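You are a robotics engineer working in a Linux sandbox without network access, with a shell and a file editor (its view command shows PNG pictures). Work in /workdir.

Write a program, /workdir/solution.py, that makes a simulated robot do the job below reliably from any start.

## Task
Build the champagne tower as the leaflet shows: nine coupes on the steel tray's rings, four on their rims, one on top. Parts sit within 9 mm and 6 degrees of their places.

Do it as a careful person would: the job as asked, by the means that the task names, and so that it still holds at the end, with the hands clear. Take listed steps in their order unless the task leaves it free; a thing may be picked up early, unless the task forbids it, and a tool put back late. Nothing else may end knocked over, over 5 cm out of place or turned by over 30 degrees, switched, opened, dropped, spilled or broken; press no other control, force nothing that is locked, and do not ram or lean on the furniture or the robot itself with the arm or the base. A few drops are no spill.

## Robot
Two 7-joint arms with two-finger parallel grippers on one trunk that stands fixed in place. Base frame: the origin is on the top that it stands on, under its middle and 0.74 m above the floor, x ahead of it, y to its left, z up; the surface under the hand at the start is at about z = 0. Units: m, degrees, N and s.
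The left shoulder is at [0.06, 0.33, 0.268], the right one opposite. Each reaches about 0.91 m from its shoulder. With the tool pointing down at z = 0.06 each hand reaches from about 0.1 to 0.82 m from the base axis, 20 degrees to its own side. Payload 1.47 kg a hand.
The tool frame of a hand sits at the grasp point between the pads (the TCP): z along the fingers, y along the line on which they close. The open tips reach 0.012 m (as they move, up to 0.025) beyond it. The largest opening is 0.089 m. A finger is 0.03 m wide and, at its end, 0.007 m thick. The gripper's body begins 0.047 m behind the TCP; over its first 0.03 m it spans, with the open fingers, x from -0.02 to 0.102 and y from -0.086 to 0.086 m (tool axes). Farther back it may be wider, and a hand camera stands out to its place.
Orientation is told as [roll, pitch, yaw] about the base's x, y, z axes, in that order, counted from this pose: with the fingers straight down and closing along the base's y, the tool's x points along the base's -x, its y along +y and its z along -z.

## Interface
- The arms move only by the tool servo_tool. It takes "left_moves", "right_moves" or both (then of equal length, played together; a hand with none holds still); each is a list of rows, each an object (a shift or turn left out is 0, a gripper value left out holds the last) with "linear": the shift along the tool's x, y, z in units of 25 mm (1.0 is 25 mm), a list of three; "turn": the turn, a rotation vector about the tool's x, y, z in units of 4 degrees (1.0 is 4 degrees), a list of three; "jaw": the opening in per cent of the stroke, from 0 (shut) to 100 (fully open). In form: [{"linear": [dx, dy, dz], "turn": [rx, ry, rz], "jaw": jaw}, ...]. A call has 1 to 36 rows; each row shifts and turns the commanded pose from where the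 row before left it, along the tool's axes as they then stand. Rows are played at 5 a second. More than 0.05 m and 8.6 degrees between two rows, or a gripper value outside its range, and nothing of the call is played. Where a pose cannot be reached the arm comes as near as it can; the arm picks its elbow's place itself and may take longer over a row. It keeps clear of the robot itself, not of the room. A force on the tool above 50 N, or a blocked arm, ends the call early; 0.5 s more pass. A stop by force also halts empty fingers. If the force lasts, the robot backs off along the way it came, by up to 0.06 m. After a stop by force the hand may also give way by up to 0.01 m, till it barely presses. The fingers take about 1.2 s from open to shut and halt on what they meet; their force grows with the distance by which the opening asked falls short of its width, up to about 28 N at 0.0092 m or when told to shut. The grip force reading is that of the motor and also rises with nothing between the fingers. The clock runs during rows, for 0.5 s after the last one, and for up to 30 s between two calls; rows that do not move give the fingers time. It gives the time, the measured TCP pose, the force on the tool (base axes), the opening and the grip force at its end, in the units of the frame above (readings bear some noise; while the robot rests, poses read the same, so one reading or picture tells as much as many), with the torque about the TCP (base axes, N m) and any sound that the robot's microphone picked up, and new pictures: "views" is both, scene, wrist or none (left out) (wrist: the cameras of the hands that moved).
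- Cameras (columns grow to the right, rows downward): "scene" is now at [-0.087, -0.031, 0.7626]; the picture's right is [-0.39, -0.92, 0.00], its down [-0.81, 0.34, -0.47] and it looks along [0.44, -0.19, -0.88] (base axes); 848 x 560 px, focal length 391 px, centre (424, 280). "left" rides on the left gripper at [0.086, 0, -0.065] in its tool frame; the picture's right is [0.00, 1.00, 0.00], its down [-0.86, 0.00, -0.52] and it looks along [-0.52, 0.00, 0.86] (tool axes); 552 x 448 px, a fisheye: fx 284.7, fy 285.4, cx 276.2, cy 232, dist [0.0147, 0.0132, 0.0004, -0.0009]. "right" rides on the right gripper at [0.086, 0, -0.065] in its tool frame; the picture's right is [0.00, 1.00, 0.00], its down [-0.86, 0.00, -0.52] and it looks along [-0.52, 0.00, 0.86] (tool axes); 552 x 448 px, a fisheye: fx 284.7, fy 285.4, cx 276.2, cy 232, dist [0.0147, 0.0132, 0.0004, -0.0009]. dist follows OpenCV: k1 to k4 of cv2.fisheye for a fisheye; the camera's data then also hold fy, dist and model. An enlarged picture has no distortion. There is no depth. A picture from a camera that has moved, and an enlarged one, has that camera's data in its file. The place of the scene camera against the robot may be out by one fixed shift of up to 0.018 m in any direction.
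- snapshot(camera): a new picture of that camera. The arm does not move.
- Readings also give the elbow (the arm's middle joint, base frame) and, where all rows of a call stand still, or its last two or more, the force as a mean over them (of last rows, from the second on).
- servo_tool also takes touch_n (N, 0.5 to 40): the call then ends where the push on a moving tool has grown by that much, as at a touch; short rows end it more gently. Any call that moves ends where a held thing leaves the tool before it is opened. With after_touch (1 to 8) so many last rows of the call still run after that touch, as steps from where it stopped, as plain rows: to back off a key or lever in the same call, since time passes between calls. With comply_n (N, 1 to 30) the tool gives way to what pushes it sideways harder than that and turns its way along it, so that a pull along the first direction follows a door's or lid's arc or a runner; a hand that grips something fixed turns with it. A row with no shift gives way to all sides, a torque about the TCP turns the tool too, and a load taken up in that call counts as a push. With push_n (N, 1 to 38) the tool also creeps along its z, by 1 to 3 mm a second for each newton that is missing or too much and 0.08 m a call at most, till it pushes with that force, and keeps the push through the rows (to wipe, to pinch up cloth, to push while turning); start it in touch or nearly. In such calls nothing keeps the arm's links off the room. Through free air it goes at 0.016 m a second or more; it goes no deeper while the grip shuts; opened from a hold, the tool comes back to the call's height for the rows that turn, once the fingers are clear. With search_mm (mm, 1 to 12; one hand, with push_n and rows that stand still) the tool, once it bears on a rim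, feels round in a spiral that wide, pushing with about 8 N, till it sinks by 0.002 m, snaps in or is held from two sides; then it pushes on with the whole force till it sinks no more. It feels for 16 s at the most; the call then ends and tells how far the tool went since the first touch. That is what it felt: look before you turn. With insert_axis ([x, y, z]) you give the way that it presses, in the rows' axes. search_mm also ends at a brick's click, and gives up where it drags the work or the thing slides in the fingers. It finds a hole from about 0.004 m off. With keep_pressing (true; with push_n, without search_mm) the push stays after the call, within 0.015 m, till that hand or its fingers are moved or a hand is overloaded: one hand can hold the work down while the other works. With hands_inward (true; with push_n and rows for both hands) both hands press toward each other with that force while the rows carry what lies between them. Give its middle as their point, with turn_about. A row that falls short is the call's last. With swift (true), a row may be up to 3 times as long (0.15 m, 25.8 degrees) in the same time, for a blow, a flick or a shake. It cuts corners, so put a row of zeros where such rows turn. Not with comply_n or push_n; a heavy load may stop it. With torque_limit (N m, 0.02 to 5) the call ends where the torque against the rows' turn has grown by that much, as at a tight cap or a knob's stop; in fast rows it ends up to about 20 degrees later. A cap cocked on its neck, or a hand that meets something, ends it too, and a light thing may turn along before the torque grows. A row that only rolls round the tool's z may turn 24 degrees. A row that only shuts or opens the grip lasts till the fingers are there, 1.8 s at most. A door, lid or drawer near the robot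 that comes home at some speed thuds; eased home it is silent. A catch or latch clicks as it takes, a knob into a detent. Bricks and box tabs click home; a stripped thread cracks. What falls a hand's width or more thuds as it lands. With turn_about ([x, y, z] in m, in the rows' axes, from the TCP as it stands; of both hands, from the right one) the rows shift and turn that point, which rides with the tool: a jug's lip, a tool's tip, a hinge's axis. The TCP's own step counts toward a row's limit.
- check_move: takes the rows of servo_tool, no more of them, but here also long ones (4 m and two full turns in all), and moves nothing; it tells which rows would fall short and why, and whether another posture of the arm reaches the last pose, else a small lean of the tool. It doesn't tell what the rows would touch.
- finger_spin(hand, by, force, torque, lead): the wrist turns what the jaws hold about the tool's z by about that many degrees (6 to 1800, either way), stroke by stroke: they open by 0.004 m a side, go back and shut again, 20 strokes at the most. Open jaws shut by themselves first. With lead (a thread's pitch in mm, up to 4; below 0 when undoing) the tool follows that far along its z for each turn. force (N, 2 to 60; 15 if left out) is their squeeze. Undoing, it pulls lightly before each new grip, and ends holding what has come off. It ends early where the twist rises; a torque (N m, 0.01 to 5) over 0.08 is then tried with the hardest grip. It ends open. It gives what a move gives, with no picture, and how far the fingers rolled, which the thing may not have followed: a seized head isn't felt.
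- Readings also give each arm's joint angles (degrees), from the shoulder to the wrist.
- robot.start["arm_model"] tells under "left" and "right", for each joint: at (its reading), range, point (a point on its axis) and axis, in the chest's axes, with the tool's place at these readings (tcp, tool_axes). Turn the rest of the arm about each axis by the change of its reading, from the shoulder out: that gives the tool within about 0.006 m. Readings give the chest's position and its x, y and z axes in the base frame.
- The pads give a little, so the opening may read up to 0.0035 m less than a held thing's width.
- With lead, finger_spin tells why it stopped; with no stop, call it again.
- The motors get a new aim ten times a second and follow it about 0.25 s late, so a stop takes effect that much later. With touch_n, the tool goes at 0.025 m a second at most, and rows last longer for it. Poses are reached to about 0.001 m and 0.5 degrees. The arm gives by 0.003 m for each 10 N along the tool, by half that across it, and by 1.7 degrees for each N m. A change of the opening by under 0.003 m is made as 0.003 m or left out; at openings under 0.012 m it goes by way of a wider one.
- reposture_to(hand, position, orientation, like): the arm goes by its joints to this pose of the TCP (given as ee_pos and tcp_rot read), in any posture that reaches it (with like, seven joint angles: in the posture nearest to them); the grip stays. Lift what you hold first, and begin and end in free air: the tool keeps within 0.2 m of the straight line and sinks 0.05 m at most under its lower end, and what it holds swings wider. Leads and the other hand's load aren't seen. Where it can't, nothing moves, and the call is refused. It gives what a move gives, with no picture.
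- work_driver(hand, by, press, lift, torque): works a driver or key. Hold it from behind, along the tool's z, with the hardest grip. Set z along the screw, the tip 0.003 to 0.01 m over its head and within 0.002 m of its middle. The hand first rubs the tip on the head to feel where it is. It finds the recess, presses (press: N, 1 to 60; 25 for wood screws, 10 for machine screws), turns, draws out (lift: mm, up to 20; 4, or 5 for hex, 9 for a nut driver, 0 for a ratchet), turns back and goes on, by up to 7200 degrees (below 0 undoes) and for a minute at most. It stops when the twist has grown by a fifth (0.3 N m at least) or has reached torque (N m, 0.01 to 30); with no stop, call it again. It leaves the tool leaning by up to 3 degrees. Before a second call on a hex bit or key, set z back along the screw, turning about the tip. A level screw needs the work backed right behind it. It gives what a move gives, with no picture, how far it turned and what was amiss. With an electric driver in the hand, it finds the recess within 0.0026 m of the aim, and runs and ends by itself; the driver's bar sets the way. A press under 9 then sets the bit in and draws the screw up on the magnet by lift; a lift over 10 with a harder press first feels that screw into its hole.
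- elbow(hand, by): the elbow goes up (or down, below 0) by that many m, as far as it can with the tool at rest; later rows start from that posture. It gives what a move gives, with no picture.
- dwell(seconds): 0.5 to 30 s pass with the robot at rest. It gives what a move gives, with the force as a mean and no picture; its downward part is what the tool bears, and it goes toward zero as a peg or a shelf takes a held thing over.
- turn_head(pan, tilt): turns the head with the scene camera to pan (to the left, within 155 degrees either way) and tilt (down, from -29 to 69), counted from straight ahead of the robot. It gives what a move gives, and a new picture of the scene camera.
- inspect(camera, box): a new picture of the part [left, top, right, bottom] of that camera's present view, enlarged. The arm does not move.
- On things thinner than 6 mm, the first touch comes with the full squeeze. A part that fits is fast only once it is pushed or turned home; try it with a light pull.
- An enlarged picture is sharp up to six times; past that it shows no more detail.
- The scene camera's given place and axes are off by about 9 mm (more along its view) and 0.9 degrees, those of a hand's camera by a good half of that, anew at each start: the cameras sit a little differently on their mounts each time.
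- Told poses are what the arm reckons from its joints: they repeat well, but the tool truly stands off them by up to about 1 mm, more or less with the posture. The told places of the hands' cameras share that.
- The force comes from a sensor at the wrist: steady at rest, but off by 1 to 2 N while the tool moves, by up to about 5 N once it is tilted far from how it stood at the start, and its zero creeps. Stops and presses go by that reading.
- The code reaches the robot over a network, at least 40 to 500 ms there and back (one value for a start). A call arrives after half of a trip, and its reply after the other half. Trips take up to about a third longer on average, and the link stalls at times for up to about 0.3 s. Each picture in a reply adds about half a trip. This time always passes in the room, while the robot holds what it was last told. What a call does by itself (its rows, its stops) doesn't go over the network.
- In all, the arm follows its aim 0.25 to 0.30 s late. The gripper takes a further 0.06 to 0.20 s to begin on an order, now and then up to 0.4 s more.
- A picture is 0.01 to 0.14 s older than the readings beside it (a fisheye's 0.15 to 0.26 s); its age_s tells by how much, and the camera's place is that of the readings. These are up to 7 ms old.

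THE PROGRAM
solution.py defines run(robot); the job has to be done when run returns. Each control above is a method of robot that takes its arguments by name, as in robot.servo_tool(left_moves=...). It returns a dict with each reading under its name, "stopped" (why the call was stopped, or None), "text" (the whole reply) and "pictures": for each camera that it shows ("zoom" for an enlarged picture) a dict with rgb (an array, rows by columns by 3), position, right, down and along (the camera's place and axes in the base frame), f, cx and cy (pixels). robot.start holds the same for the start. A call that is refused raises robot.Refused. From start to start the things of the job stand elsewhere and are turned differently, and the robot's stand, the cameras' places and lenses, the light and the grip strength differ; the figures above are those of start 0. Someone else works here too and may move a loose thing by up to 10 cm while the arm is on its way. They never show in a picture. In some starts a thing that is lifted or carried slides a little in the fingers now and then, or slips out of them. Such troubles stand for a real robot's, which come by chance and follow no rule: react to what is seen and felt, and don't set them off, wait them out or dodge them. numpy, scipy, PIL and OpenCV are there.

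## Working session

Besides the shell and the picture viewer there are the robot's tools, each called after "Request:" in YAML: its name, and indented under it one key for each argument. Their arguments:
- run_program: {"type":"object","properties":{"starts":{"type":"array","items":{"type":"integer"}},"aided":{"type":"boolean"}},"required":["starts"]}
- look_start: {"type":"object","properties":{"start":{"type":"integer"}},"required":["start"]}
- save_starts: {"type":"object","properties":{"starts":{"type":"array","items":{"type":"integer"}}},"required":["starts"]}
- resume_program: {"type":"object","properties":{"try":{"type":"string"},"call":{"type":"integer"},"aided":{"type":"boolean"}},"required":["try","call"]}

Start 0 reads:
t: 0.0
left_ee_pos: [0.4624, -0.0024, 0.279]
left_tcp_rot: [0.0, 0.0, 0.0]
left_ft_force: [0.0, 0.0, 0.0]
left_wrist_torque: [0.0, 0.0, 0.0]
left_finger_gap: 0.0887
left_grasp_force: 0.0
left_joint angles: [32.5, 8.7, 7.6, 98.0, -1.1, 73.4, -139.6]
left_elbow: [0.1371, 0.2728, 0.5501]
right_ee_pos: [0.0684, -0.7303, 0.2999]
right_tcp_rot: [0.0, 0.1, 0.0]
right_ft_force: [0.0, 0.0, 0.0]
right_wrist_torque: [0.0, 0.0, 0.0]
right_finger_gap: 0.0887
right_grasp_force: 0.1
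right_joint angles: [-87.8, -15.3, -0.9, 120.9, -0.3, 74.3, 91.5]
right_elbow: [0.0581, -0.304, 0.565]
chest position: [-0.0, 0.0001, 0.2678]
chest axes: [[1.0, 0.0, 0.0], [0.0, 1.0, 0.0], [0.0, 0.0, 1.0]]
head pan, tilt: [-23.0, 61.7]
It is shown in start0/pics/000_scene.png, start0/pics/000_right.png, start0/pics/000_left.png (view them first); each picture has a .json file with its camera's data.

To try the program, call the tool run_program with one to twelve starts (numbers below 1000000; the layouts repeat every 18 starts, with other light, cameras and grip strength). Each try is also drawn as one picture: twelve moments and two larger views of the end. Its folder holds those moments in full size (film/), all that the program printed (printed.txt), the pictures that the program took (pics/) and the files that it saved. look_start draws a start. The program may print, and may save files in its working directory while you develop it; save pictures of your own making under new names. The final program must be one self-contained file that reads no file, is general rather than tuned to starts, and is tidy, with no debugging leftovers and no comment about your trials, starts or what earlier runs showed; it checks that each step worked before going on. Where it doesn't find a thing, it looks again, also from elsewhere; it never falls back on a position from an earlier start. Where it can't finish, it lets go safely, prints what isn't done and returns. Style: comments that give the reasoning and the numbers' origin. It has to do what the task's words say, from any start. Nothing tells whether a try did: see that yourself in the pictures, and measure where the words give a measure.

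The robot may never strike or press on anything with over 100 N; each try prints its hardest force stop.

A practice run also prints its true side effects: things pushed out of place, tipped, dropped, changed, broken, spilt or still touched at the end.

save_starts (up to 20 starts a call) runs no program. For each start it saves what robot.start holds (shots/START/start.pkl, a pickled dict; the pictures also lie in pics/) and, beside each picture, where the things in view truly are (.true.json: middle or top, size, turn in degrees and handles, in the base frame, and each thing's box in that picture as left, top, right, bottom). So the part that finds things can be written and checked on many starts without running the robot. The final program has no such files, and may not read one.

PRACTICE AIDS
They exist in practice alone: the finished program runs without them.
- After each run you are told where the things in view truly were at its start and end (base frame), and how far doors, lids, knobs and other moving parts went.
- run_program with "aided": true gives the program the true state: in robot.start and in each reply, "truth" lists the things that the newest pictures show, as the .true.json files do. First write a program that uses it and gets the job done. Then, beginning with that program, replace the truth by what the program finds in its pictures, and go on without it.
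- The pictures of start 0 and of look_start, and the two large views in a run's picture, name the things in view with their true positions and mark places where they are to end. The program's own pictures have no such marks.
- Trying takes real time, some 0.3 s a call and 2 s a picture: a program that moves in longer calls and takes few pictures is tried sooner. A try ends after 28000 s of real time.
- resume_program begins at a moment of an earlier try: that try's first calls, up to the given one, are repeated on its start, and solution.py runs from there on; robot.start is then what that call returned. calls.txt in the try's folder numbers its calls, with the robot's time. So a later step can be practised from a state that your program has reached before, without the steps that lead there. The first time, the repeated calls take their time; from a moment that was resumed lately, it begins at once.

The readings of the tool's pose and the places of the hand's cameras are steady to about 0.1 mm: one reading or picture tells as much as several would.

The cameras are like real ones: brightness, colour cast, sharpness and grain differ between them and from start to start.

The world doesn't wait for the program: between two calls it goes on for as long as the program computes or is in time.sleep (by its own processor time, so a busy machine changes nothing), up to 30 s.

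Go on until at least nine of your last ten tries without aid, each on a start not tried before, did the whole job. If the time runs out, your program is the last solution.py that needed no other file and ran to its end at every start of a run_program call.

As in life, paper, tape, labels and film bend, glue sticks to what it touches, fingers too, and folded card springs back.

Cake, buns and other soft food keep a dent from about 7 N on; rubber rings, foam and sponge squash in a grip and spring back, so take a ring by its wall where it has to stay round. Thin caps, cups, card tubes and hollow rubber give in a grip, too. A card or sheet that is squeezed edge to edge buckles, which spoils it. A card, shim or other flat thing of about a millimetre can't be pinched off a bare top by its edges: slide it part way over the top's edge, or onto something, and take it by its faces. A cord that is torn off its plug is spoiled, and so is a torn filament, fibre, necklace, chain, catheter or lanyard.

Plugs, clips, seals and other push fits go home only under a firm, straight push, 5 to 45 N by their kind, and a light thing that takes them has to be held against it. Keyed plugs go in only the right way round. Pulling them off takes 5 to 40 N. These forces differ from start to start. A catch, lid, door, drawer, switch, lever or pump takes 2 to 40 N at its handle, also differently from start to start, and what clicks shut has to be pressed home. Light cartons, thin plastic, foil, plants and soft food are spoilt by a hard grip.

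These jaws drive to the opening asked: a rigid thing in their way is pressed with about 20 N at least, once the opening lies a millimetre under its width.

```bash
cd /workdir; ls -laR . | head -50; cat start0/pics/*.json; nproc; free -g; python3 -c "import cv2, scipy, numpy, sys; print(cv2.__version__, scipy.__version__, numpy.__version__, sys.version)"
```

```text
.:
total 16
drwxr-xr-x  4 agent agent 4096 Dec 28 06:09 .
drwxr-xr-x 22 root  root  4096 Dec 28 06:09 ..
drwxr-xr-x  2 agent agent 4096 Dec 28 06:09 pics
drwxr-xr-x  3 agent agent 4096 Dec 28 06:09 start0

./pics:
total 8
drwxr-xr-x 2 agent agent 4096 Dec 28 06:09 .
drwxr-xr-x 4 agent agent 4096 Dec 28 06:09 ..

./start0:
total 12
drwxr-xr-x 3 agent agent 4096 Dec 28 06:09 .
drwxr-xr-x 4 agent agent 4096 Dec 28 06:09 ..
drwxr-xr-x 2 agent agent 4096 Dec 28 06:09 pics

./start0/pics:
total 1204
drwxr-xr-x 2 agent agent   4096 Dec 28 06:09 .
drwxr-xr-x 3 agent agent   4096 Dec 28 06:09 ..
-rw-r--r-- 1 agent agent    270 Jan  1  1970 000_left.json
-rw-r--r-- 1 agent agent 283435 Jan  1  1970 000_left.png
-rw-r--r-- 1 agent agent    270 Jan  1  1970 000_right.json
-rw-r--r-- 1 agent agent 375115 Jan  1  1970 000_right.png
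-rw-r--r-- 1 agent agent    199 Jan  1  1970 000_scene.json
-rw-r--r-- 1 agent agent 548565 Jan  1  1970 000_scene.png
{"position": [0.3767, -0.0031, 0.3442], "right": [-0.0013, 1.0, 0.0012], "down": [0.857, 0.0005, 0.5153], "along": [0.5153, 0.0017, -0.857], "f": 284.7, "cx": 276.2, "cy": 232.0, "fy": 285.4, "dist": [0.0147, 0.0132, 0.0004, -0.0009], "model": "fisheye", "age_s": 0.192}{"position": [-0.0178, -0.7297, 0.365], "right": [-0.0008, 1.0, 0.0013], "down": [0.8573, -0.0, 0.5148], "along": [0.5148, 0.0016, -0.8573], "f": 284.7, "cx": 276.2, "cy": 232.0, "fy": 285.4, "dist": [0.0147, 0.0132, 0.0004, -0.0009], "model": "fisheye", "age_s": 0.193}{"position": [-0.087, -0.031, 0.7626], "right": [-0.3913, -0.9203, 0.0], "down": [-0.8101, 0.3444, -0.4744], "along": [0.4366, -0.1856, -0.8803], "f": 390.9, "cx": 424.0, "cy": 280.0, "age_s": 0.031}2
               total        used        free      shared  buff/cache   available
Mem:               3           0           3           0           0           3
Swap:              0           0           0
4.12.0 1.16.1 2.3.5 3.13.15 (main, Aug  5 2026, 12:25:43) [GCC 15.3.0]
```

View /workdir/start0/pics/000_scene.png

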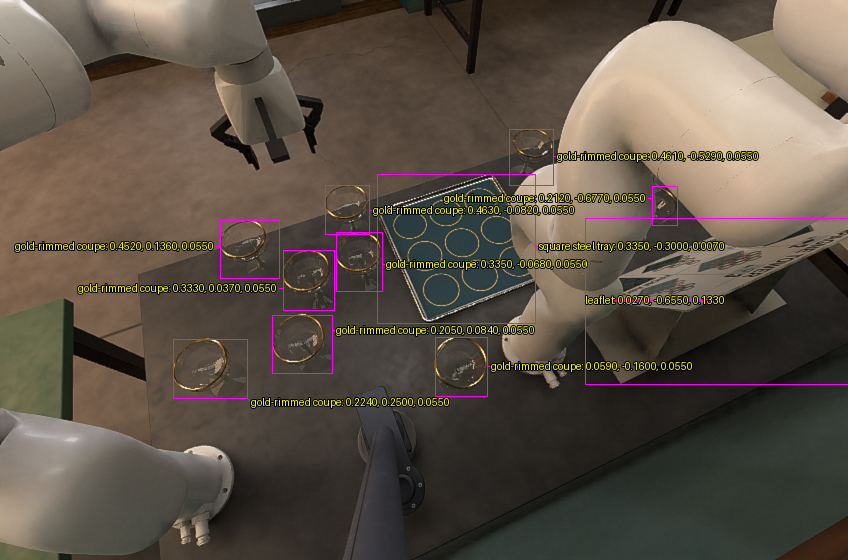

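View /workdir/start0/pics/000_left.png

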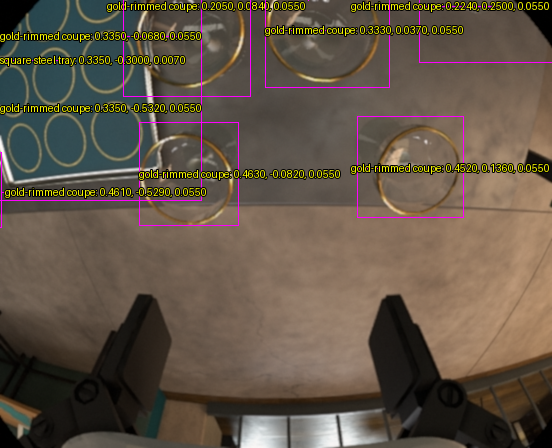

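View /workdir/start0/pics/000_right.png

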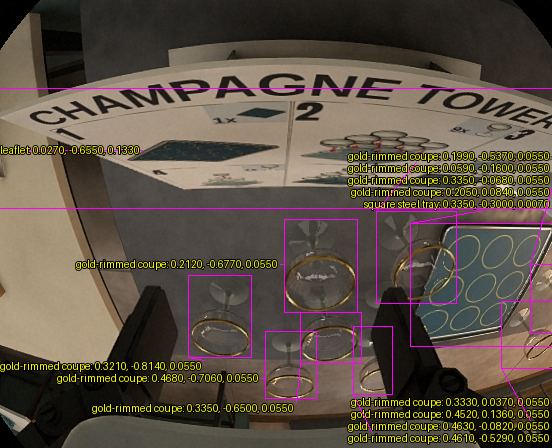

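Request:
save_starts:
  starts: [0,1,2,3,4,5,6,7,8,9,10,11,12,13,14,15,16,17]

```text
shots/0: start.pkl, pics/000_scene.true.json, pics/000_right.true.json, pics/000_left.true.json
shots/1: start.pkl, pics/000_scene.true.json, pics/000_right.true.json, pics/000_left.true.json
shots/2: start.pkl, pics/000_scene.true.json, pics/000_right.true.json, pics/000_left.true.json
shots/3: start.pkl, pics/000_scene.true.json, pics/000_right.true.json, pics/000_left.true.json
shots/4: start.pkl, pics/000_scene.true.json, pics/000_right.true.json, pics/000_left.true.json
shots/5: start.pkl, pics/000_scene.true.json, pics/000_right.true.json, pics/000_left.true.json
shots/6: start.pkl, pics/000_scene.true.json, pics/000_right.true.json, pics/000_left.true.json
shots/7: start.pkl, pics/000_scene.true.json, pics/000_right.true.json, pics/000_left.true.json
shots/8: start.pkl, pics/000_scene.true.json, pics/000_right.true.json, pics/000_left.true.json
shots/9: start.pkl, pics/000_scene.true.json, pics/000_right.true.json, pics/000_left.true.json
shots/10: start.pkl, pics/000_scene.true.json, pics/000_right.true.json, pics/000_left.true.json
shots/11: start.pkl, pics/000_scene.true.json, pics/000_right.true.json, pics/000_left.true.json
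shots/12: start.pkl, pics/000_scene.true.json, pics/000_right.true.json, pics/000_left.true.json
shots/13: start.pkl, pics/000_scene.true.json, pics/000_right.true.json, pics/000_left.true.json
shots/14: start.pkl, pics/000_scene.true.json, pics/000_right.true.json, pics/000_left.true.json
shots/15: start.pkl, pics/000_scene.true.json, pics/000_right.true.json, pics/000_left.true.json
shots/16: start.pkl, pics/000_scene.true.json, pics/000_right.true.json, pics/000_left.true.json
shots/17: start.pkl, pics/000_scene.true.json, pics/000_right.true.json, pics/000_left.true.json
```

Request:
look_start:
  start: 1

```text
t: 0.0
left_ee_pos: [0.3883, -0.0522, 0.2859]
left_tcp_rot: [0.0, 0.0, 0.0]
left_ft_force: [0.0, 0.0, 0.0]
left_wrist_torque: [0.0, 0.0, 0.0]
left_finger_gap: 0.0888
left_grasp_force: 0.1
left_joint angles: [44.8, 4.9, 4.7, 101.6, -0.4, 73.5, -130.3]
left_elbow: [0.1121, 0.2721, 0.555]
right_ee_pos: [0.0682, -0.73, 0.2557]
right_tcp_rot: [0.1, 0.0, 0.1]
right_ft_force: [0.0, 0.0, 0.0]
right_wrist_torque: [0.0, 0.0, 0.0]
right_finger_gap: 0.0888
right_grasp_force: 0.0
right_joint angles: [-88.5, -14.2, -0.3, 127.2, -0.1, 67.2, 91.2]
right_elbow: [0.059, -0.309, 0.5649]
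chest position: [-0.0, 0.0001, 0.2681]
chest axes: [[1.0, 0.0, 0.0], [0.0, 1.0, 0.0], [0.0, 0.0, 1.0]]
head pan, tilt: [-23.0, 61.2]
pictures: runs/002_start1/pics/000_scene.png, runs/002_start1/pics/000_right.png, runs/002_start1/pics/000_left.png
```

```bash
cd /workdir; ls -R shots/0 runs; cat shots/0/pics/000_scene.true.json; echo; cat shots/0/pics/000_right.true.json | head -c 2000; echo; python3 -c "
import pickle
d=pickle.load(open('shots/0/start.pkl','rb'))
for k,v in d.items():
    if k=='pictures':
        for c,p in v.items(): print(c,{a:(b if a!='rgb' else b.shape) for a,b in p.items()})
    else: print(k,repr(v))
"
```

```text
runs:
002_start1

runs/002_start1:
pics

runs/002_start1/pics:
000_left.json
000_left.png
000_right.json
000_right.png
000_scene.json
000_scene.png

shots/0:
pics
start.pkl

shots/0/pics:
000_left.json
000_left.png
000_left.true.json
000_right.json
000_right.png
000_right.true.json
000_scene.json
000_scene.png
000_scene.true.json
{"time_s": 0.0, "things": [{"name": "square steel tray", "centre": [0.335, -0.3, 0.007], "size": [0.31, 0.31, 0.014], "yaw": 90.0, "tilt": 0, "foot_top_z": [0.0, 0.014], "box": [377, 174, 535, 323]}, {"name": "gold-rimmed coupe", "centre": [0.224, 0.25, 0.055], "size": [0.088, 0.088, 0.111], "yaw": -16.0, "tilt": 0, "foot_top_z": [0.0, 0.111], "box": [173, 339, 247, 398]}, {"name": "gold-rimmed coupe", "centre": [0.205, 0.084, 0.055], "size": [0.088, 0.088, 0.111], "yaw": 165.0, "tilt": 0, "foot_top_z": [0.0, 0.111], "box": [272, 315, 332, 373]}, {"name": "gold-rimmed coupe", "centre": [0.333, 0.037, 0.055], "size": [0.088, 0.088, 0.111], "yaw": -180.0, "tilt": 0, "foot_top_z": [0.0, 0.111], "box": [283, 250, 334, 310]}, {"name": "gold-rimmed coupe", "centre": [0.452, 0.136, 0.055], "size": [0.088, 0.088, 0.111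], "yaw": 83.0, "tilt": 0, "foot_top_z": [0.0, 0.111], "box": [220, 220, 279, 278]}, {"name": "gold-rimmed coupe", "centre": [0.059, -0.16, 0.055], "size": [0.088, 0.088, 0.111], "yaw": -137.0, "tilt": 0, "foot_top_z": [0.0, 0.111], "box": [435, 337, 487, 396]}, {"name": "gold-rimmed coupe", "centre": [0.335, -0.068, 0.055], "size": [0.088, 0.088, 0.111], "yaw": -48.0, "tilt": 0, "foot_top_z": [0.0, 0.111], "box": [336, 232, 382, 291]}, {"name": "gold-rimmed coupe", "centre": [0.463, -0.082, 0.055], "size": [0.088, 0.088, 0.111], "yaw": -3.0, "tilt": 0, "foot_top_z": [0.0, 0.111], "box": [325, 185, 369, 234]}, {"name": "gold-rimmed coupe", "centre": [0.321, -0.814, 0.055], "size": [0.088, 0.088, 0.111], "yaw": 149.0, "tilt": 0, "foot_top_z": [0.0, 0.111]}, {"name": "gold-rimmed coupe", "centre": [0.212, -0.677, 0.055], "size": [0.088, 0.088, 0.111], "yaw": 52.0, "tilt": 0, "foot_top_z": [0.0, 0.111], "box": [652, 186, 677, 225]}, {"name": "gold-rimmed coupe", "centre": [0.335, -0.65, 0.055], "size": [0.088, 0.088, 0.111], "yaw": 100.0, "tilt": 0, "foot_top_z": [0.0, 0.111]}, {"name": "gold-rimmed coupe", "centre": [0.468, -0.706, 0.055], "size": [0.088, 0.088, 0.111], "yaw": 6.0, "tilt": 0, "foot_top_z": [0.0, 0.111]}, {"name": "gold-rimmed coupe", "centre": [0.199, -0.537, 0.055], "size": [0.088, 0.088, 0.111], "yaw": 174.0, "tilt": 0, "foot_top_z": [0.0, 0.111]}, {"name": "gold-rimmed coupe", "centre": [0.335, -0.532, 0.055], "size": [0.088, 0.088, 0.111], "yaw": -149.0, "tilt": 0, "foot_top_z": [0.0, 0.111]}, {"name": "gold-rimmed coupe", "centre": [0.461, -0.529, 0.055], "size": [0.088, 0.088, 0.111], "yaw": -112.0, "tilt": 0, "foot_top_z": [0.0, 0.111], "box": [509, 129, 553, 185]}, {"name": "leaflet", "centre": [0.027, -0.655, 0.133], "size": [0.42, 0.193, 0.265],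 "yaw": 91.0, "tilt": 0, "foot_top_z": [0.0, 0.265], "box": [585, 218, 848, 384]}]}
{"time_s": 0.0, "things": [{"name": "square steel tray", "centre": [0.335, -0.3, 0.007], "size": [0.31, 0.31, 0.014], "yaw": 90.0, "tilt": 0, "foot_top_z": [0.0, 0.014], "box": [410, 223, 556, 346]}, {"name": "gold-rimmed coupe", "centre": [0.224, 0.25, 0.055], "size": [0.088, 0.088, 0.111], "yaw": -16.0, "tilt": 0, "foot_top_z": [0.0, 0.111]}, {"name": "gold-rimmed coupe", "centre": [0.205, 0.084, 0.055], "size": [0.088, 0.088, 0.111], "yaw": 165.0, "tilt": 0, "foot_top_z": [0.0, 0.111], "box": [588, 240, 612, 251]}, {"name": "gold-rimmed coupe", "centre": [0.333, 0.037, 0.055], "size": [0.088, 0.088, 0.111], "yaw": -180.0, "tilt": 0, "foot_top_z": [0.0, 0.111], "box": [553, 262, 594, 326]}, {"name": "gold-rimmed coupe", "centre": [0.452, 0.136, 0.055], "size": [0.088, 0.088, 0.111], "yaw": 83.0, "tilt": 0, "foot_top_z": [0.0, 0.111], "box": [568, 309, 596, 345]}, {"name": "gold-rimmed coupe", "centre": [0.059, -0.16, 0.055], "size": [0.088, 0.088, 0.111], "yaw": -137.0, "tilt": 0, "foot_top_z": [0.0, 0.111], "box": [605, 166, 608, 170]}, {"name": "gold-rimmed coupe", "centre": [0.335, -0.068, 0.055], "size": [0.088, 0.088, 0.111], "yaw": -48.0, "tilt": 0, "foot_top_z": [0.0, 0.111], "box": [530, 264, 588, 333]}, {"name": "gold-rimmed coupe", "centre": [0.463, -0.082, 0.055], "size": [0.088, 0.088, 0.111], "yaw": -3.0, "tilt": 0, "foot_top_z": [0.0, 0.111], "box": [501, 301, 560, 368]}, {"name": "gold-rimmed coupe", "centre": [0.321, -0.814, 0.055], "size": [0.088, 0.088, 0.111], "yaw": 149.0, "tilt": 0, "foot_top_z": [0.0, 0.111], "box": [188, 275, 251, 357]}, {"name": "gold-rimmed coupe", "centre": [0.212, -0.677, 0.055], "size": [0.088, 0.088, 0.111], "yaw": 52.0, "tilt": 0, "foot_top_z":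 [0.0, 0.111], "box": [284, 219, 357, 312]}, {"name": "gold-rimmed coupe", "centre": [0.335, -0.65, 0.055], "size": [0.088, 0.088, 0.111], "yaw": 100.0, "tilt": 0, "foot_top_z": [0.0, 0.111], "box": [300, 312, 361, 363]}, {"name": "gold-rimmed coupe", "centre": [0.468, -0.706, 0
stopped None
text 't: 0.0\nleft_ee_pos: [0.4624, -0.0024, 0.279]\nleft_tcp_rot: [0.0, 0.0, 0.0]\nleft_ft_force: [0.0, 0.0, 0.0]\nleft_wrist_torque: [0.0, 0.0, 0.0]\nleft_finger_gap: 0.0887\nleft_grasp_force: 0.0\nleft_joint angles: [32.5, 8.7, 7.6, 98.0, -1.1, 73.4, -139.6]\nleft_elbow: [0.1371, 0.2728, 0.5501]\nright_ee_pos: [0.0684, -0.7303, 0.2999]\nright_tcp_rot: [0.0, 0.1, 0.0]\nright_ft_force: [0.0, 0.0, 0.0]\nright_wrist_torque: [0.0, 0.0, 0.0]\nright_finger_gap: 0.0887\nright_grasp_force: 0.1\nright_joint angles: [-87.8, -15.3, -0.9, 120.9, -0.3, 74.3, 91.5]\nright_elbow: [0.0581, -0.304, 0.565]\nchest position: [-0.0, 0.0001, 0.2678]\nchest axes: [[1.0, 0.0, 0.0], [0.0, 1.0, 0.0], [0.0, 0.0, 1.0]]\nhead pan, tilt: [-23.0, 61.7]'
t 0.0
left_ee_pos [0.4624, -0.0024, 0.279]
left_tcp_rot [0.0, 0.0, 0.0]
left_ft_force [0.0, 0.0, 0.0]
left_wrist_torque [0.0, 0.0, 0.0]
left_finger_gap 0.0887
left_grasp_force 0.0
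left_joint angles [32.5, 8.7, 7.6, 98.0, -1.1, 73.4, -139.6]
left_elbow [0.1371, 0.2728, 0.5501]
right_ee_pos [0.0684, -0.7303, 0.2999]
right_tcp_rot [0.0, 0.1, 0.0]
right_ft_force [0.0, 0.0, 0.0]
right_wrist_torque [0.0, 0.0, 0.0]
right_finger_gap 0.0887
right_grasp_force 0.1
right_joint angles [-87.8, -15.3, -0.9, 120.9, -0.3, 74.3, 91.5]
right_elbow [0.0581, -0.304, 0.565]
chest position [-0.0, 0.0001, 0.2678]
chest axes [[1.0, 0.0, 0.0], [0.0, 1.0, 0.0], [0.0, 0.0, 1.0]]
head pan, tilt [-23.0, 61.7]
scene {'position': array([-0.087 , -0.031 ,  0.7626]), 'right': array([-0.3913, -0.9203,  0.    ]), 'down': array([-0.8101,  0.3444, -0.4744]), 'along': array([ 0.4366, -0.1856, -0.8803]), 'f': 390.9, 'cx': 424.0, 'cy': 280.0, 'age_s': 0.031, 'rgb': (560, 848, 3)}
right {'position': array([-0.0178, -0.7297,  0.365 ]), 'right': array([-8.0e-04,  1.0e+00,  1.3e-03]), 'down': array([ 0.8573, -0.    ,  0.5148]), 'along': array([ 0.5148,  0.0016, -0.8573]), 'f': 284.7, 'cx': 276.2, 'cy': 232.0, 'fy': 285.4, 'dist': array([ 0.0147,  0.0132,  0.0004, -0.0009]), 'model': 'fisheye', 'age_s': 0.193, 'rgb': (448, 552, 3)}
left {'position': array([ 0.3767, -0.0031,  0.3442]), 'right': array([-0.0013,  1.    ,  0.0012]), 'down': array([8.570e-01, 5.000e-04, 5.153e-01]), 'along': array([ 0.5153,  0.0017, -0.857 ]), 'f': 284.7, 'cx': 276.2, 'cy': 232.0, 'fy': 285.4, 'dist': array([ 0.0147,  0.0132,  0.0004, -0.0009]), 'model': 'fisheye', 'age_s': 0.192, 'rgb': (448, 552, 3)}
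arm_model {'left': {'at': [32.53, 8.71, 7.59, 98.02, -1.14, 73.37, -139.62], 'range': [[-175.0, 175.0], [-116.0, 118.0], [-175.0, 175.0], [-3.0, 181.0], [-175.0, 175.0], [-95.0, 178.0], [-175.0, 175.0]], 'point': [[0.06, 0.33, 0.0], [0.06, 0.33, 0.0], [0.0974, 0.3061, 0.2897], [0.1371, 0.2726, 0.2818], [0.405, 0.0469, 0.2579], [0.405, 0.0469, 0.2579], [0.4628, -0.0023, 0.1609]], 'axis': [[0.0, 0.0, -1.0], [0.5378, 0.8431, 0.0], [-0.1277, 0.0815, -0.9885], [0.6431, 0.7655, -0.02], [-0.7299, 0.6206, 0.2865], [0.6476, 0.762, -0.0009], [0.0008, 0.0005, 1.0]], 'slides': [False, False, False, False, False, False, False], 'tcp': [0.4627, -0.0024, 0.0111], 'tool_axes': [[-1.0, -0.0004, 0.0008], [-0.0004, 1.0, -0.0005], [-0.0008, -0.0005, -1.0]]}, 'right': {'at': [-87.76, -15.27, -0.87, 120.92, -0.34, 74.34, 91.51], 'range': [[-175.0, 175.0], [-116.0, 118.0], [-175.0, 175.0], [-3.0, 181.0], [-175.0, 175.0], [-95.0, 178.0], [-175.0, 175.0]], 'point': [[0.06, -0.33, 0.0], [0.06, -0.33, 0.0], [0.057, -0.2529, 0.2827], [0.0582, -0.3035, 0.2965], [0.0668, -0.6541, 0.2788], [0.0668, -0.6541, 0.2788], [0.0687, -0.7301, 0.1818]], 'axis': [[0.0, 0.0, 1.0], [0.9992, 0.0392, 0.0], [-0.0103, 0.2632, 0.9647], [0.9997, 0.0245, 0.004], [0.0247, -0.9626, -0.2697], [0.9997, 0.0262, -0.0018], [-0.0017, -0.0003, -1.0]], 'slides': [False, False, False, False, False, False, False], 'tcp': [0.0684, -0.7302, 0.032], 'tool_axes': [[-1.0, 0.0001, 0.0017], [0.0001, 1.0, -0.0003], [-0.0017, -0.0003, -1.0]]}}
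```

View /workdir/runs/002_start1/pics/000_scene.png

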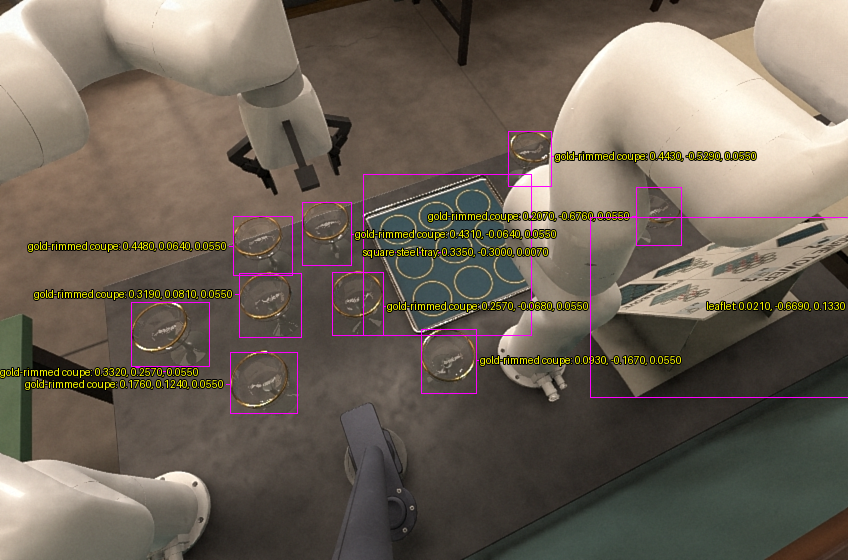

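```bash
cd /workdir; python3 -c "import matplotlib; print(matplotlib.__version__)"; pip list 2>/dev/null | head -50; cat > /tmp/lay.py <<'E'
import json,pickle,numpy as np,cv2
ims=[]
for s in range(18):
    T={}
    th=[]
    for c in ['scene','left','right']:
        for t in json.load(open(f'shots/{s}/pics/000_{c}.true.json'))['things']:
            k=(t['name'],tuple(t['centre']))
            if k not in T: T[k]=t
    d=pickle.load(open(f'shots/{s}/start.pkl','rb'))
    im=np.full((330,560,3),255,np.uint8)
    P=lambda x,y:(int(200-y*380),int(250-x*380))
    n=0
    for t in T.values():
        x,y,z=t['centre']
        if 'coupe' in t['name']:
            n+=1;cv2.circle(im,P(x,y),int(.044*380),(0,150,200),1)
        else:
            a=np.radians(t['yaw']);R=np.array([[np.cos(a),-np.sin(a)],[np.sin(a),np.cos(a)]])
            pts=[P(*(np.array([x,y])+R@(np.array(q)*t['size'][:2])/2)) for q in [(1,1),(1,-1),(-1,-1),(-1,1)]]
            cv2.polylines(im,[np.array(pts)],True,(200,0,0),1)
            print(s,t['name'],t['centre'],t['size'],t['yaw'])
    for y in (.33,-.33): cv2.circle(im,P(.06,y),int(.06*380),(0,0,0),1)
    cv2.circle(im,P(0,0),5,(0,0,0),1)
    for h in('left','right'): cv2.drawMarker(im,P(*d[h+'_ee_pos'][:2]),(0,0,255))
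    print(s,n,d['left_ee_pos'],d['right_ee_pos'],d['head pan, tilt'],d['chest position'],set(tuple(t['size']) for t in T.values() if 'coupe' in t['name']))
    cv2.putText(im,f'{s} n={n}',(5,20),0,.6,(0,0,0));cv2.rectangle(im,(0,0),(559,329),(0,0,0))
    ims.append(im)
cv2.imwrite('/tmp/lay.png',np.vstack([np.hstack(ims[i*3:i*3+3]) for i in range(6)]))
E
python3 /tmp/lay.py
```

```text
0 square steel tray [0.335, -0.3, 0.007] [0.31, 0.31, 0.014] 90.0
0 leaflet [0.027, -0.655, 0.133] [0.42, 0.193, 0.265] 91.0
0 14 [0.4624, -0.0024, 0.279] [0.0684, -0.7303, 0.2999] [-23.0, 61.7] [-0.0, 0.0001, 0.2678] {(0.088, 0.088, 0.111)}
1 square steel tray [0.335, -0.3, 0.007] [0.31, 0.31, 0.014] 90.0
1 leaflet [0.021, -0.669, 0.133] [0.42, 0.193, 0.265] 92.0
1 14 [0.3883, -0.0522, 0.2859] [0.0682, -0.73, 0.2557] [-23.0, 61.2] [-0.0, 0.0001, 0.2681] {(0.088, 0.088, 0.111)}
2 square steel tray [0.335, -0.3, 0.007] [0.31, 0.31, 0.014] 90.0
2 leaflet [0.017, -0.634, 0.133] [0.42, 0.193, 0.265] 91.0
2 14 [0.3883, -0.0506, 0.2981] [0.0683, -0.7304, 0.2903] [-20.2, 60.7] [0.0001, 0.0, 0.268] {(0.088, 0.088, 0.111)}
3 square steel tray [0.335, -0.3, 0.007] [0.31, 0.31, 0.014] 90.0
3 leaflet [-0.01, -0.657, 0.133] [0.42, 0.193, 0.265] 105.0
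3 14 [0.4567, -0.0759, 0.2408] [0.0686, -0.7304, 0.2422] [-21.9, 62.4] [0.0, 0.0, 0.2679] {(0.088, 0.088, 0.111)}
4 square steel tray [0.335, -0.3, 0.007] [0.31, 0.31, 0.014] 90.0
4 leaflet [0.028, -0.694, 0.133] [0.42, 0.193, 0.265] 88.0
4 14 [0.4627, -0.0105, 0.3185] [0.0685, -0.7303, 0.3425] [-22.0, 61.9] [0.0, -0.0, 0.2679] {(0.088, 0.088, 0.111)}
5 square steel tray [0.335, -0.3, 0.007] [0.31, 0.31, 0.014] 90.0
5 leaflet [-0.002, -0.633, 0.133] [0.42, 0.193, 0.265] 103.0
5 14 [0.4618, -0.0323, 0.3121] [0.0683, -0.7303, 0.2845] [-24.4, 62.0] [0.0001, 0.0001, 0.268] {(0.088, 0.088, 0.111)}
6 square steel tray [0.335, -0.3, 0.007] [0.31, 0.31, 0.014] 90.0
6 leaflet [-0.001, -0.648, 0.133] [0.42, 0.193, 0.265] 100.0
6 14 [0.3864, -0.0639, 0.2991] [0.0694, -0.7303, 0.3419] [-22.1, 62.8] [0.0, 0.0, 0.2682] {(0.088, 0.088, 0.111)}
7 square steel tray [0.335, -0.3, 0.007] [0.31, 0.31, 0.014] 90.0
7 leaflet [-0.008, -0.68, 0.133] [0.42, 0.193, 0.265] 99.0
7 14 [0.4585, -0.0603, 0.2358] [0.0686, -0.7308, 0.238] [-22.7, 60.3] [0.0001, 0.0001, 0.2679] {(0.088, 0.088, 0.111)}
8 square steel tray [0.335, -0.3, 0.007] [0.31, 0.31, 0.014] 90.0
8 leaflet [-0.013, -0.677, 0.133] [0.42, 0.193, 0.265] 105.0
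8 14 [0.3851, -0.0686, 0.3127] [0.0681, -0.7301, 0.3] [-25.1, 60.6] [-0.0001, 0.0001, 0.2681] {(0.088, 0.088, 0.111)}
9 square steel tray [0.335, -0.3, 0.007] [0.31, 0.31, 0.014] 90.0
9 leaflet [0.009, -0.665, 0.133] [0.42, 0.193, 0.265] 98.0
9 14 [0.3886, -0.0523, 0.2902] [0.0681, -0.7305, 0.3064] [-23.9, 62.7] [-0.0001, 0.0001, 0.2681] {(0.088, 0.088, 0.111)}
10 square steel tray [0.335, -0.25, 0.007] [0.31, 0.31, 0.014] 90.0
10 leaflet [0.005, -0.689, 0.133] [0.42, 0.193, 0.265] 97.0
10 14 [0.4901, -0.063, 0.2126] [0.0686, -0.7302, 0.2633] [-15.2, 62.5] [-0.0001, -0.0001, 0.2681] {(0.088, 0.088, 0.111)}
11 square steel tray [0.335, -0.3, 0.007] [0.31, 0.31, 0.014] 90.0
11 leaflet [-0.017, -0.702, 0.133] [0.42, 0.193, 0.265] 101.0
11 14 [0.3875, -0.0593, 0.2848] [0.0684, -0.7304, 0.3413] [-26.1, 61.0] [-0.0001, 0.0002, 0.268] {(0.088, 0.088, 0.111)}
12 square steel tray [0.335, -0.3, 0.007] [0.31, 0.31, 0.014] 90.0
12 leaflet [0.01, -0.691, 0.133] [0.42, 0.193, 0.265] 96.0
12 14 [0.4617, -0.0301, 0.2859] [0.0684, -0.7305, 0.337] [-24.7, 62.3] [0.0001, -0.0001, 0.2679] {(0.088, 0.088, 0.111)}
13 square steel tray [0.335, -0.3, 0.007] [0.31, 0.31, 0.014] 90.0
13 leaflet [0.016, -0.625, 0.133] [0.42, 0.193, 0.265] 101.0
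13 14 [0.4618, -0.0333, 0.2128] [0.0689, -0.7305, 0.3109] [-23.8, 60.5] [-0.0001, -0.0001, 0.268] {(0.088, 0.088, 0.111)}
14 square steel tray [0.335, -0.3, 0.007] [0.31, 0.31, 0.014] 90.0
14 leaflet [0.004, -0.694, 0.133] [0.42, 0.193, 0.265] 99.0
14 14 [0.4627, -0.0015, 0.3244] [0.0685, -0.7308, 0.3243] [-24.1, 60.9] [0.0001, -0.0002, 0.268] {(0.088, 0.088, 0.111)}
15 square steel tray [0.335, -0.25, 0.007] [0.31, 0.31, 0.014] 90.0
15 leaflet [-0.018, -0.623, 0.133] [0.42, 0.193, 0.265] 100.0
15 14 [0.4591, -0.0562, 0.2702] [0.3517, -0.5252, 0.3109] [-23.0, 60.8] [0.0001, 0.0, 0.268] {(0.088, 0.088, 0.111)}
16 square steel tray [0.335, -0.3, 0.007] [0.31, 0.31, 0.014] 90.0
16 leaflet [0.017, -0.691, 0.133] [0.42, 0.193, 0.265] 98.0
16 14 [0.4608, -0.0442, 0.2126] [0.068, -0.7308, 0.2694] [-26.2, 62.3] [-0.0001, 0.0001, 0.2679] {(0.088, 0.088, 0.111)}
17 square steel tray [0.335, -0.3, 0.007] [0.31, 0.31, 0.014] 90.0
17 leaflet [0.006, -0.641, 0.133] [0.42, 0.193, 0.265] 95.0
17 14 [0.5191, -0.0008, 0.2805] [0.0681, -0.7304, 0.3399] [-24.4, 61.1] [0.0, -0.0, 0.2679] {(0.088, 0.088, 0.111)}Traceback (most recent call last):
  File "<string>", line 1, in <module>
    import matplotlib; print(matplotlib.__version__)
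    ^^^^^^^^^^^^^^^^^
ModuleNotFoundError: No module named 'matplotlib'
```

View /tmp/lay.png

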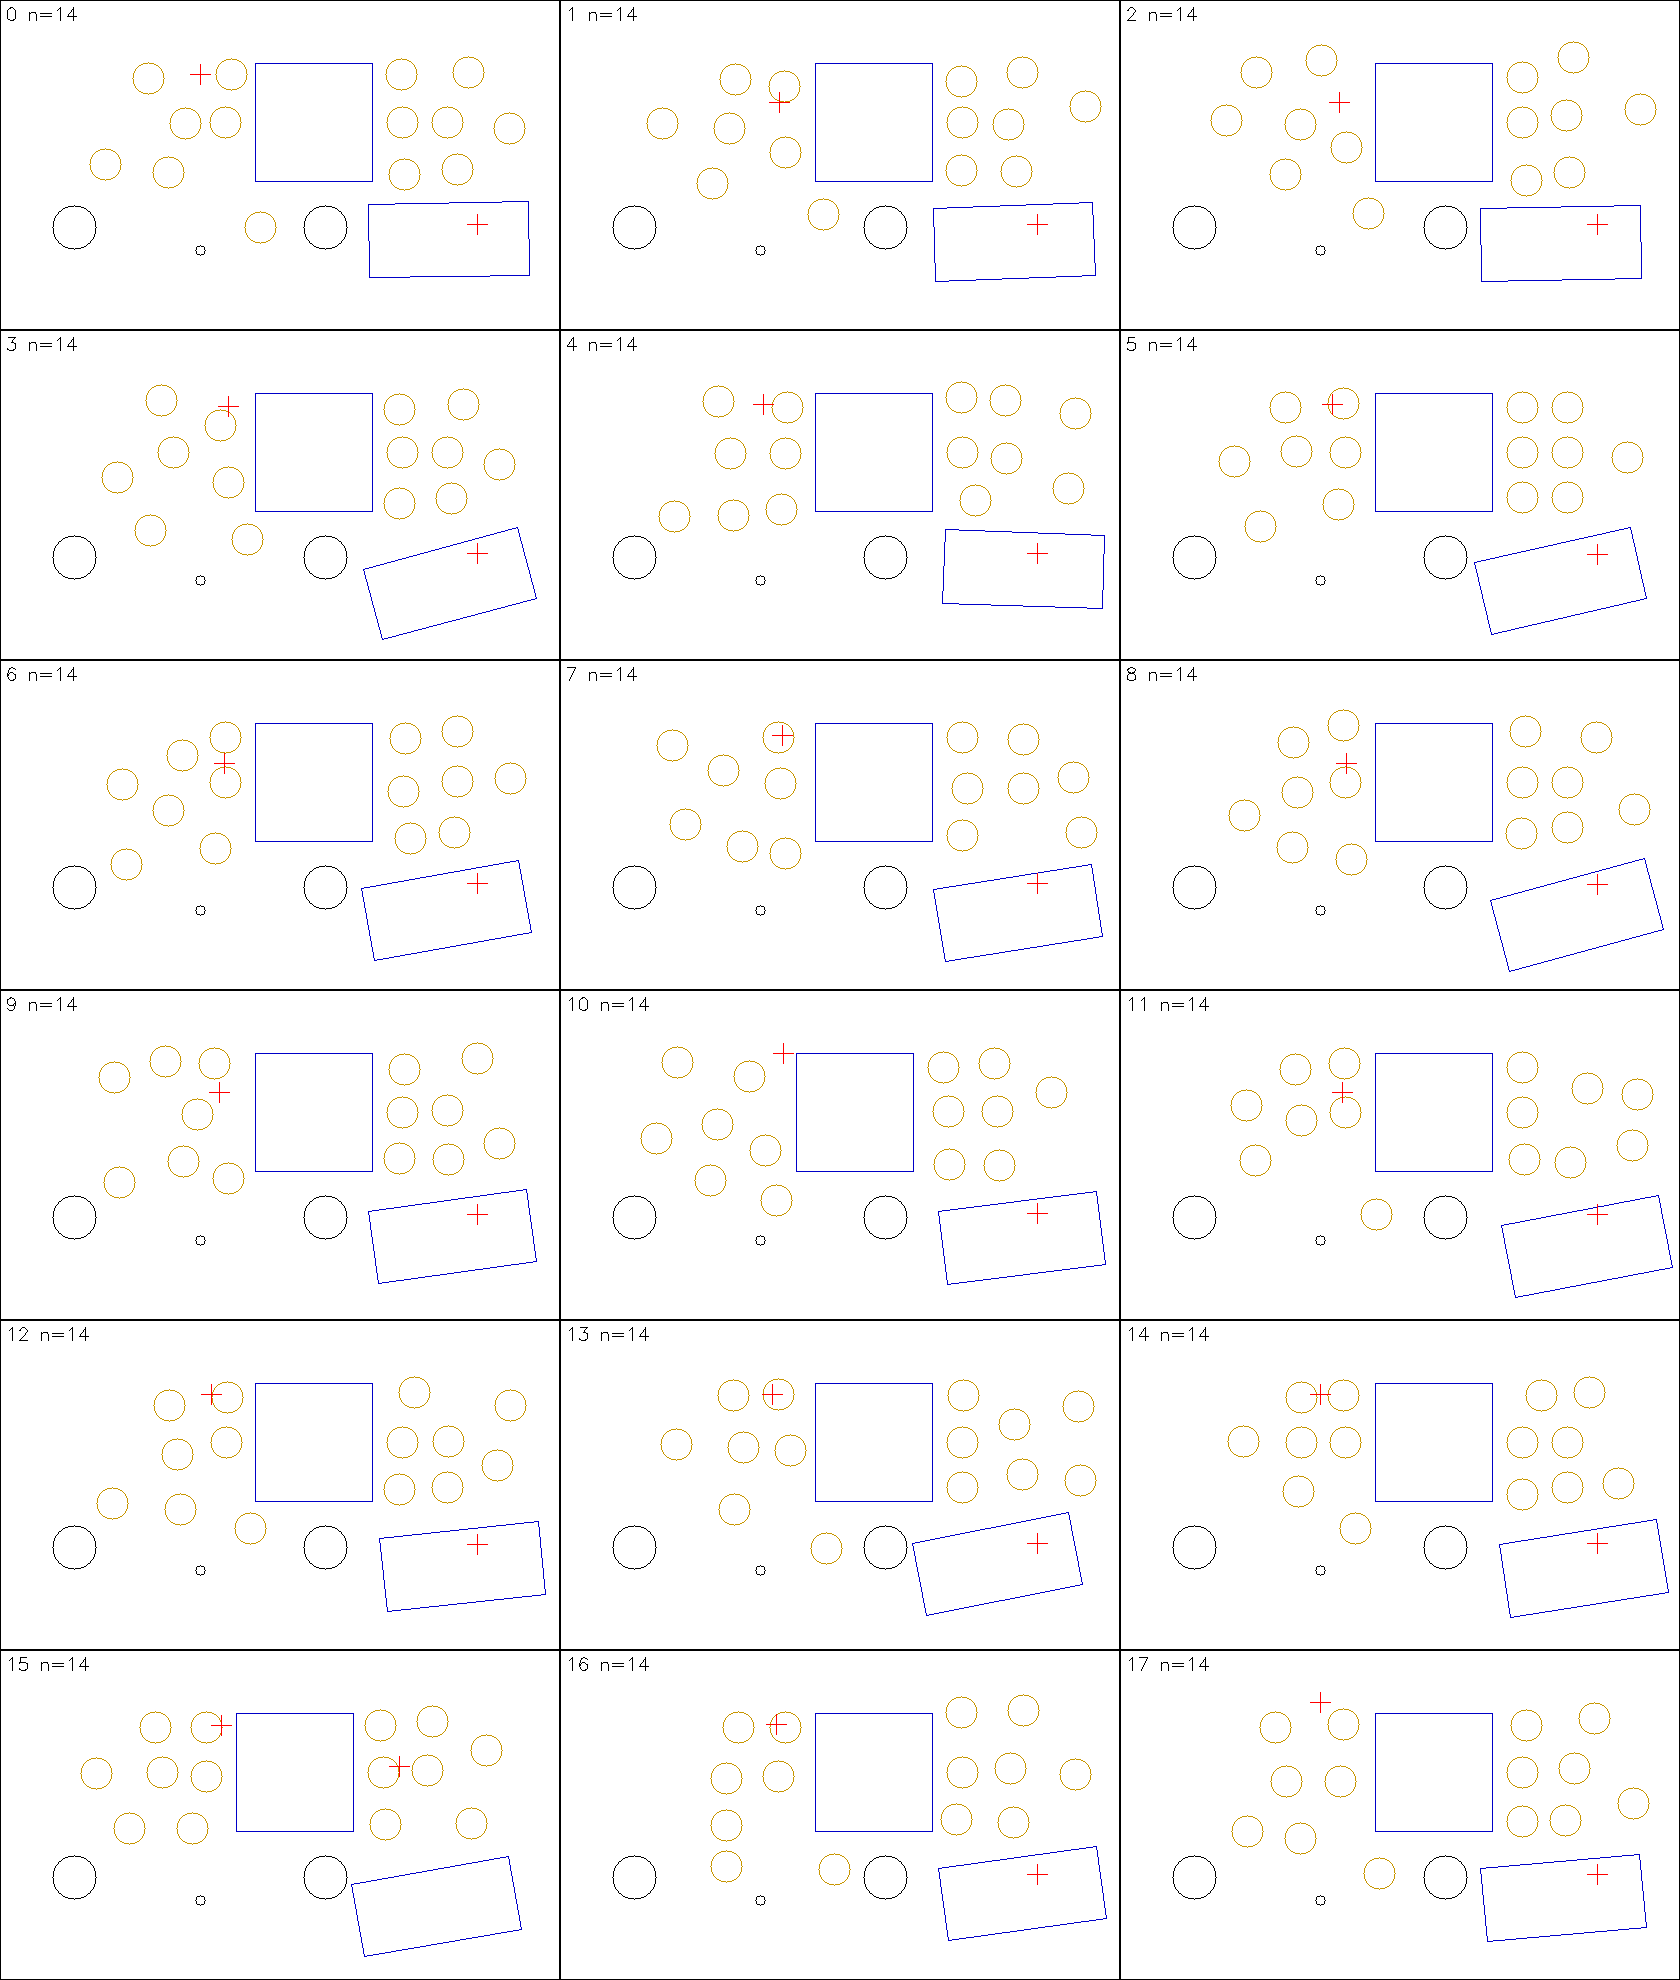

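```bash
cd /workdir; cat > /tmp/m.py <<'E'
import cv2,numpy as np
ims=[np.hstack([cv2.imread(f'shots/{s}/pics/000_{c}.png') for c in ('left','right')]+[cv2.resize(cv2.imread(f'shots/{s}/pics/000_scene.png'),(678,448))]) for s in (2,7,10,15)]
cv2.imwrite('/tmp/m.png',np.vstack(ims))
E
python3 /tmp/m.py
```

```text
(no output)
```

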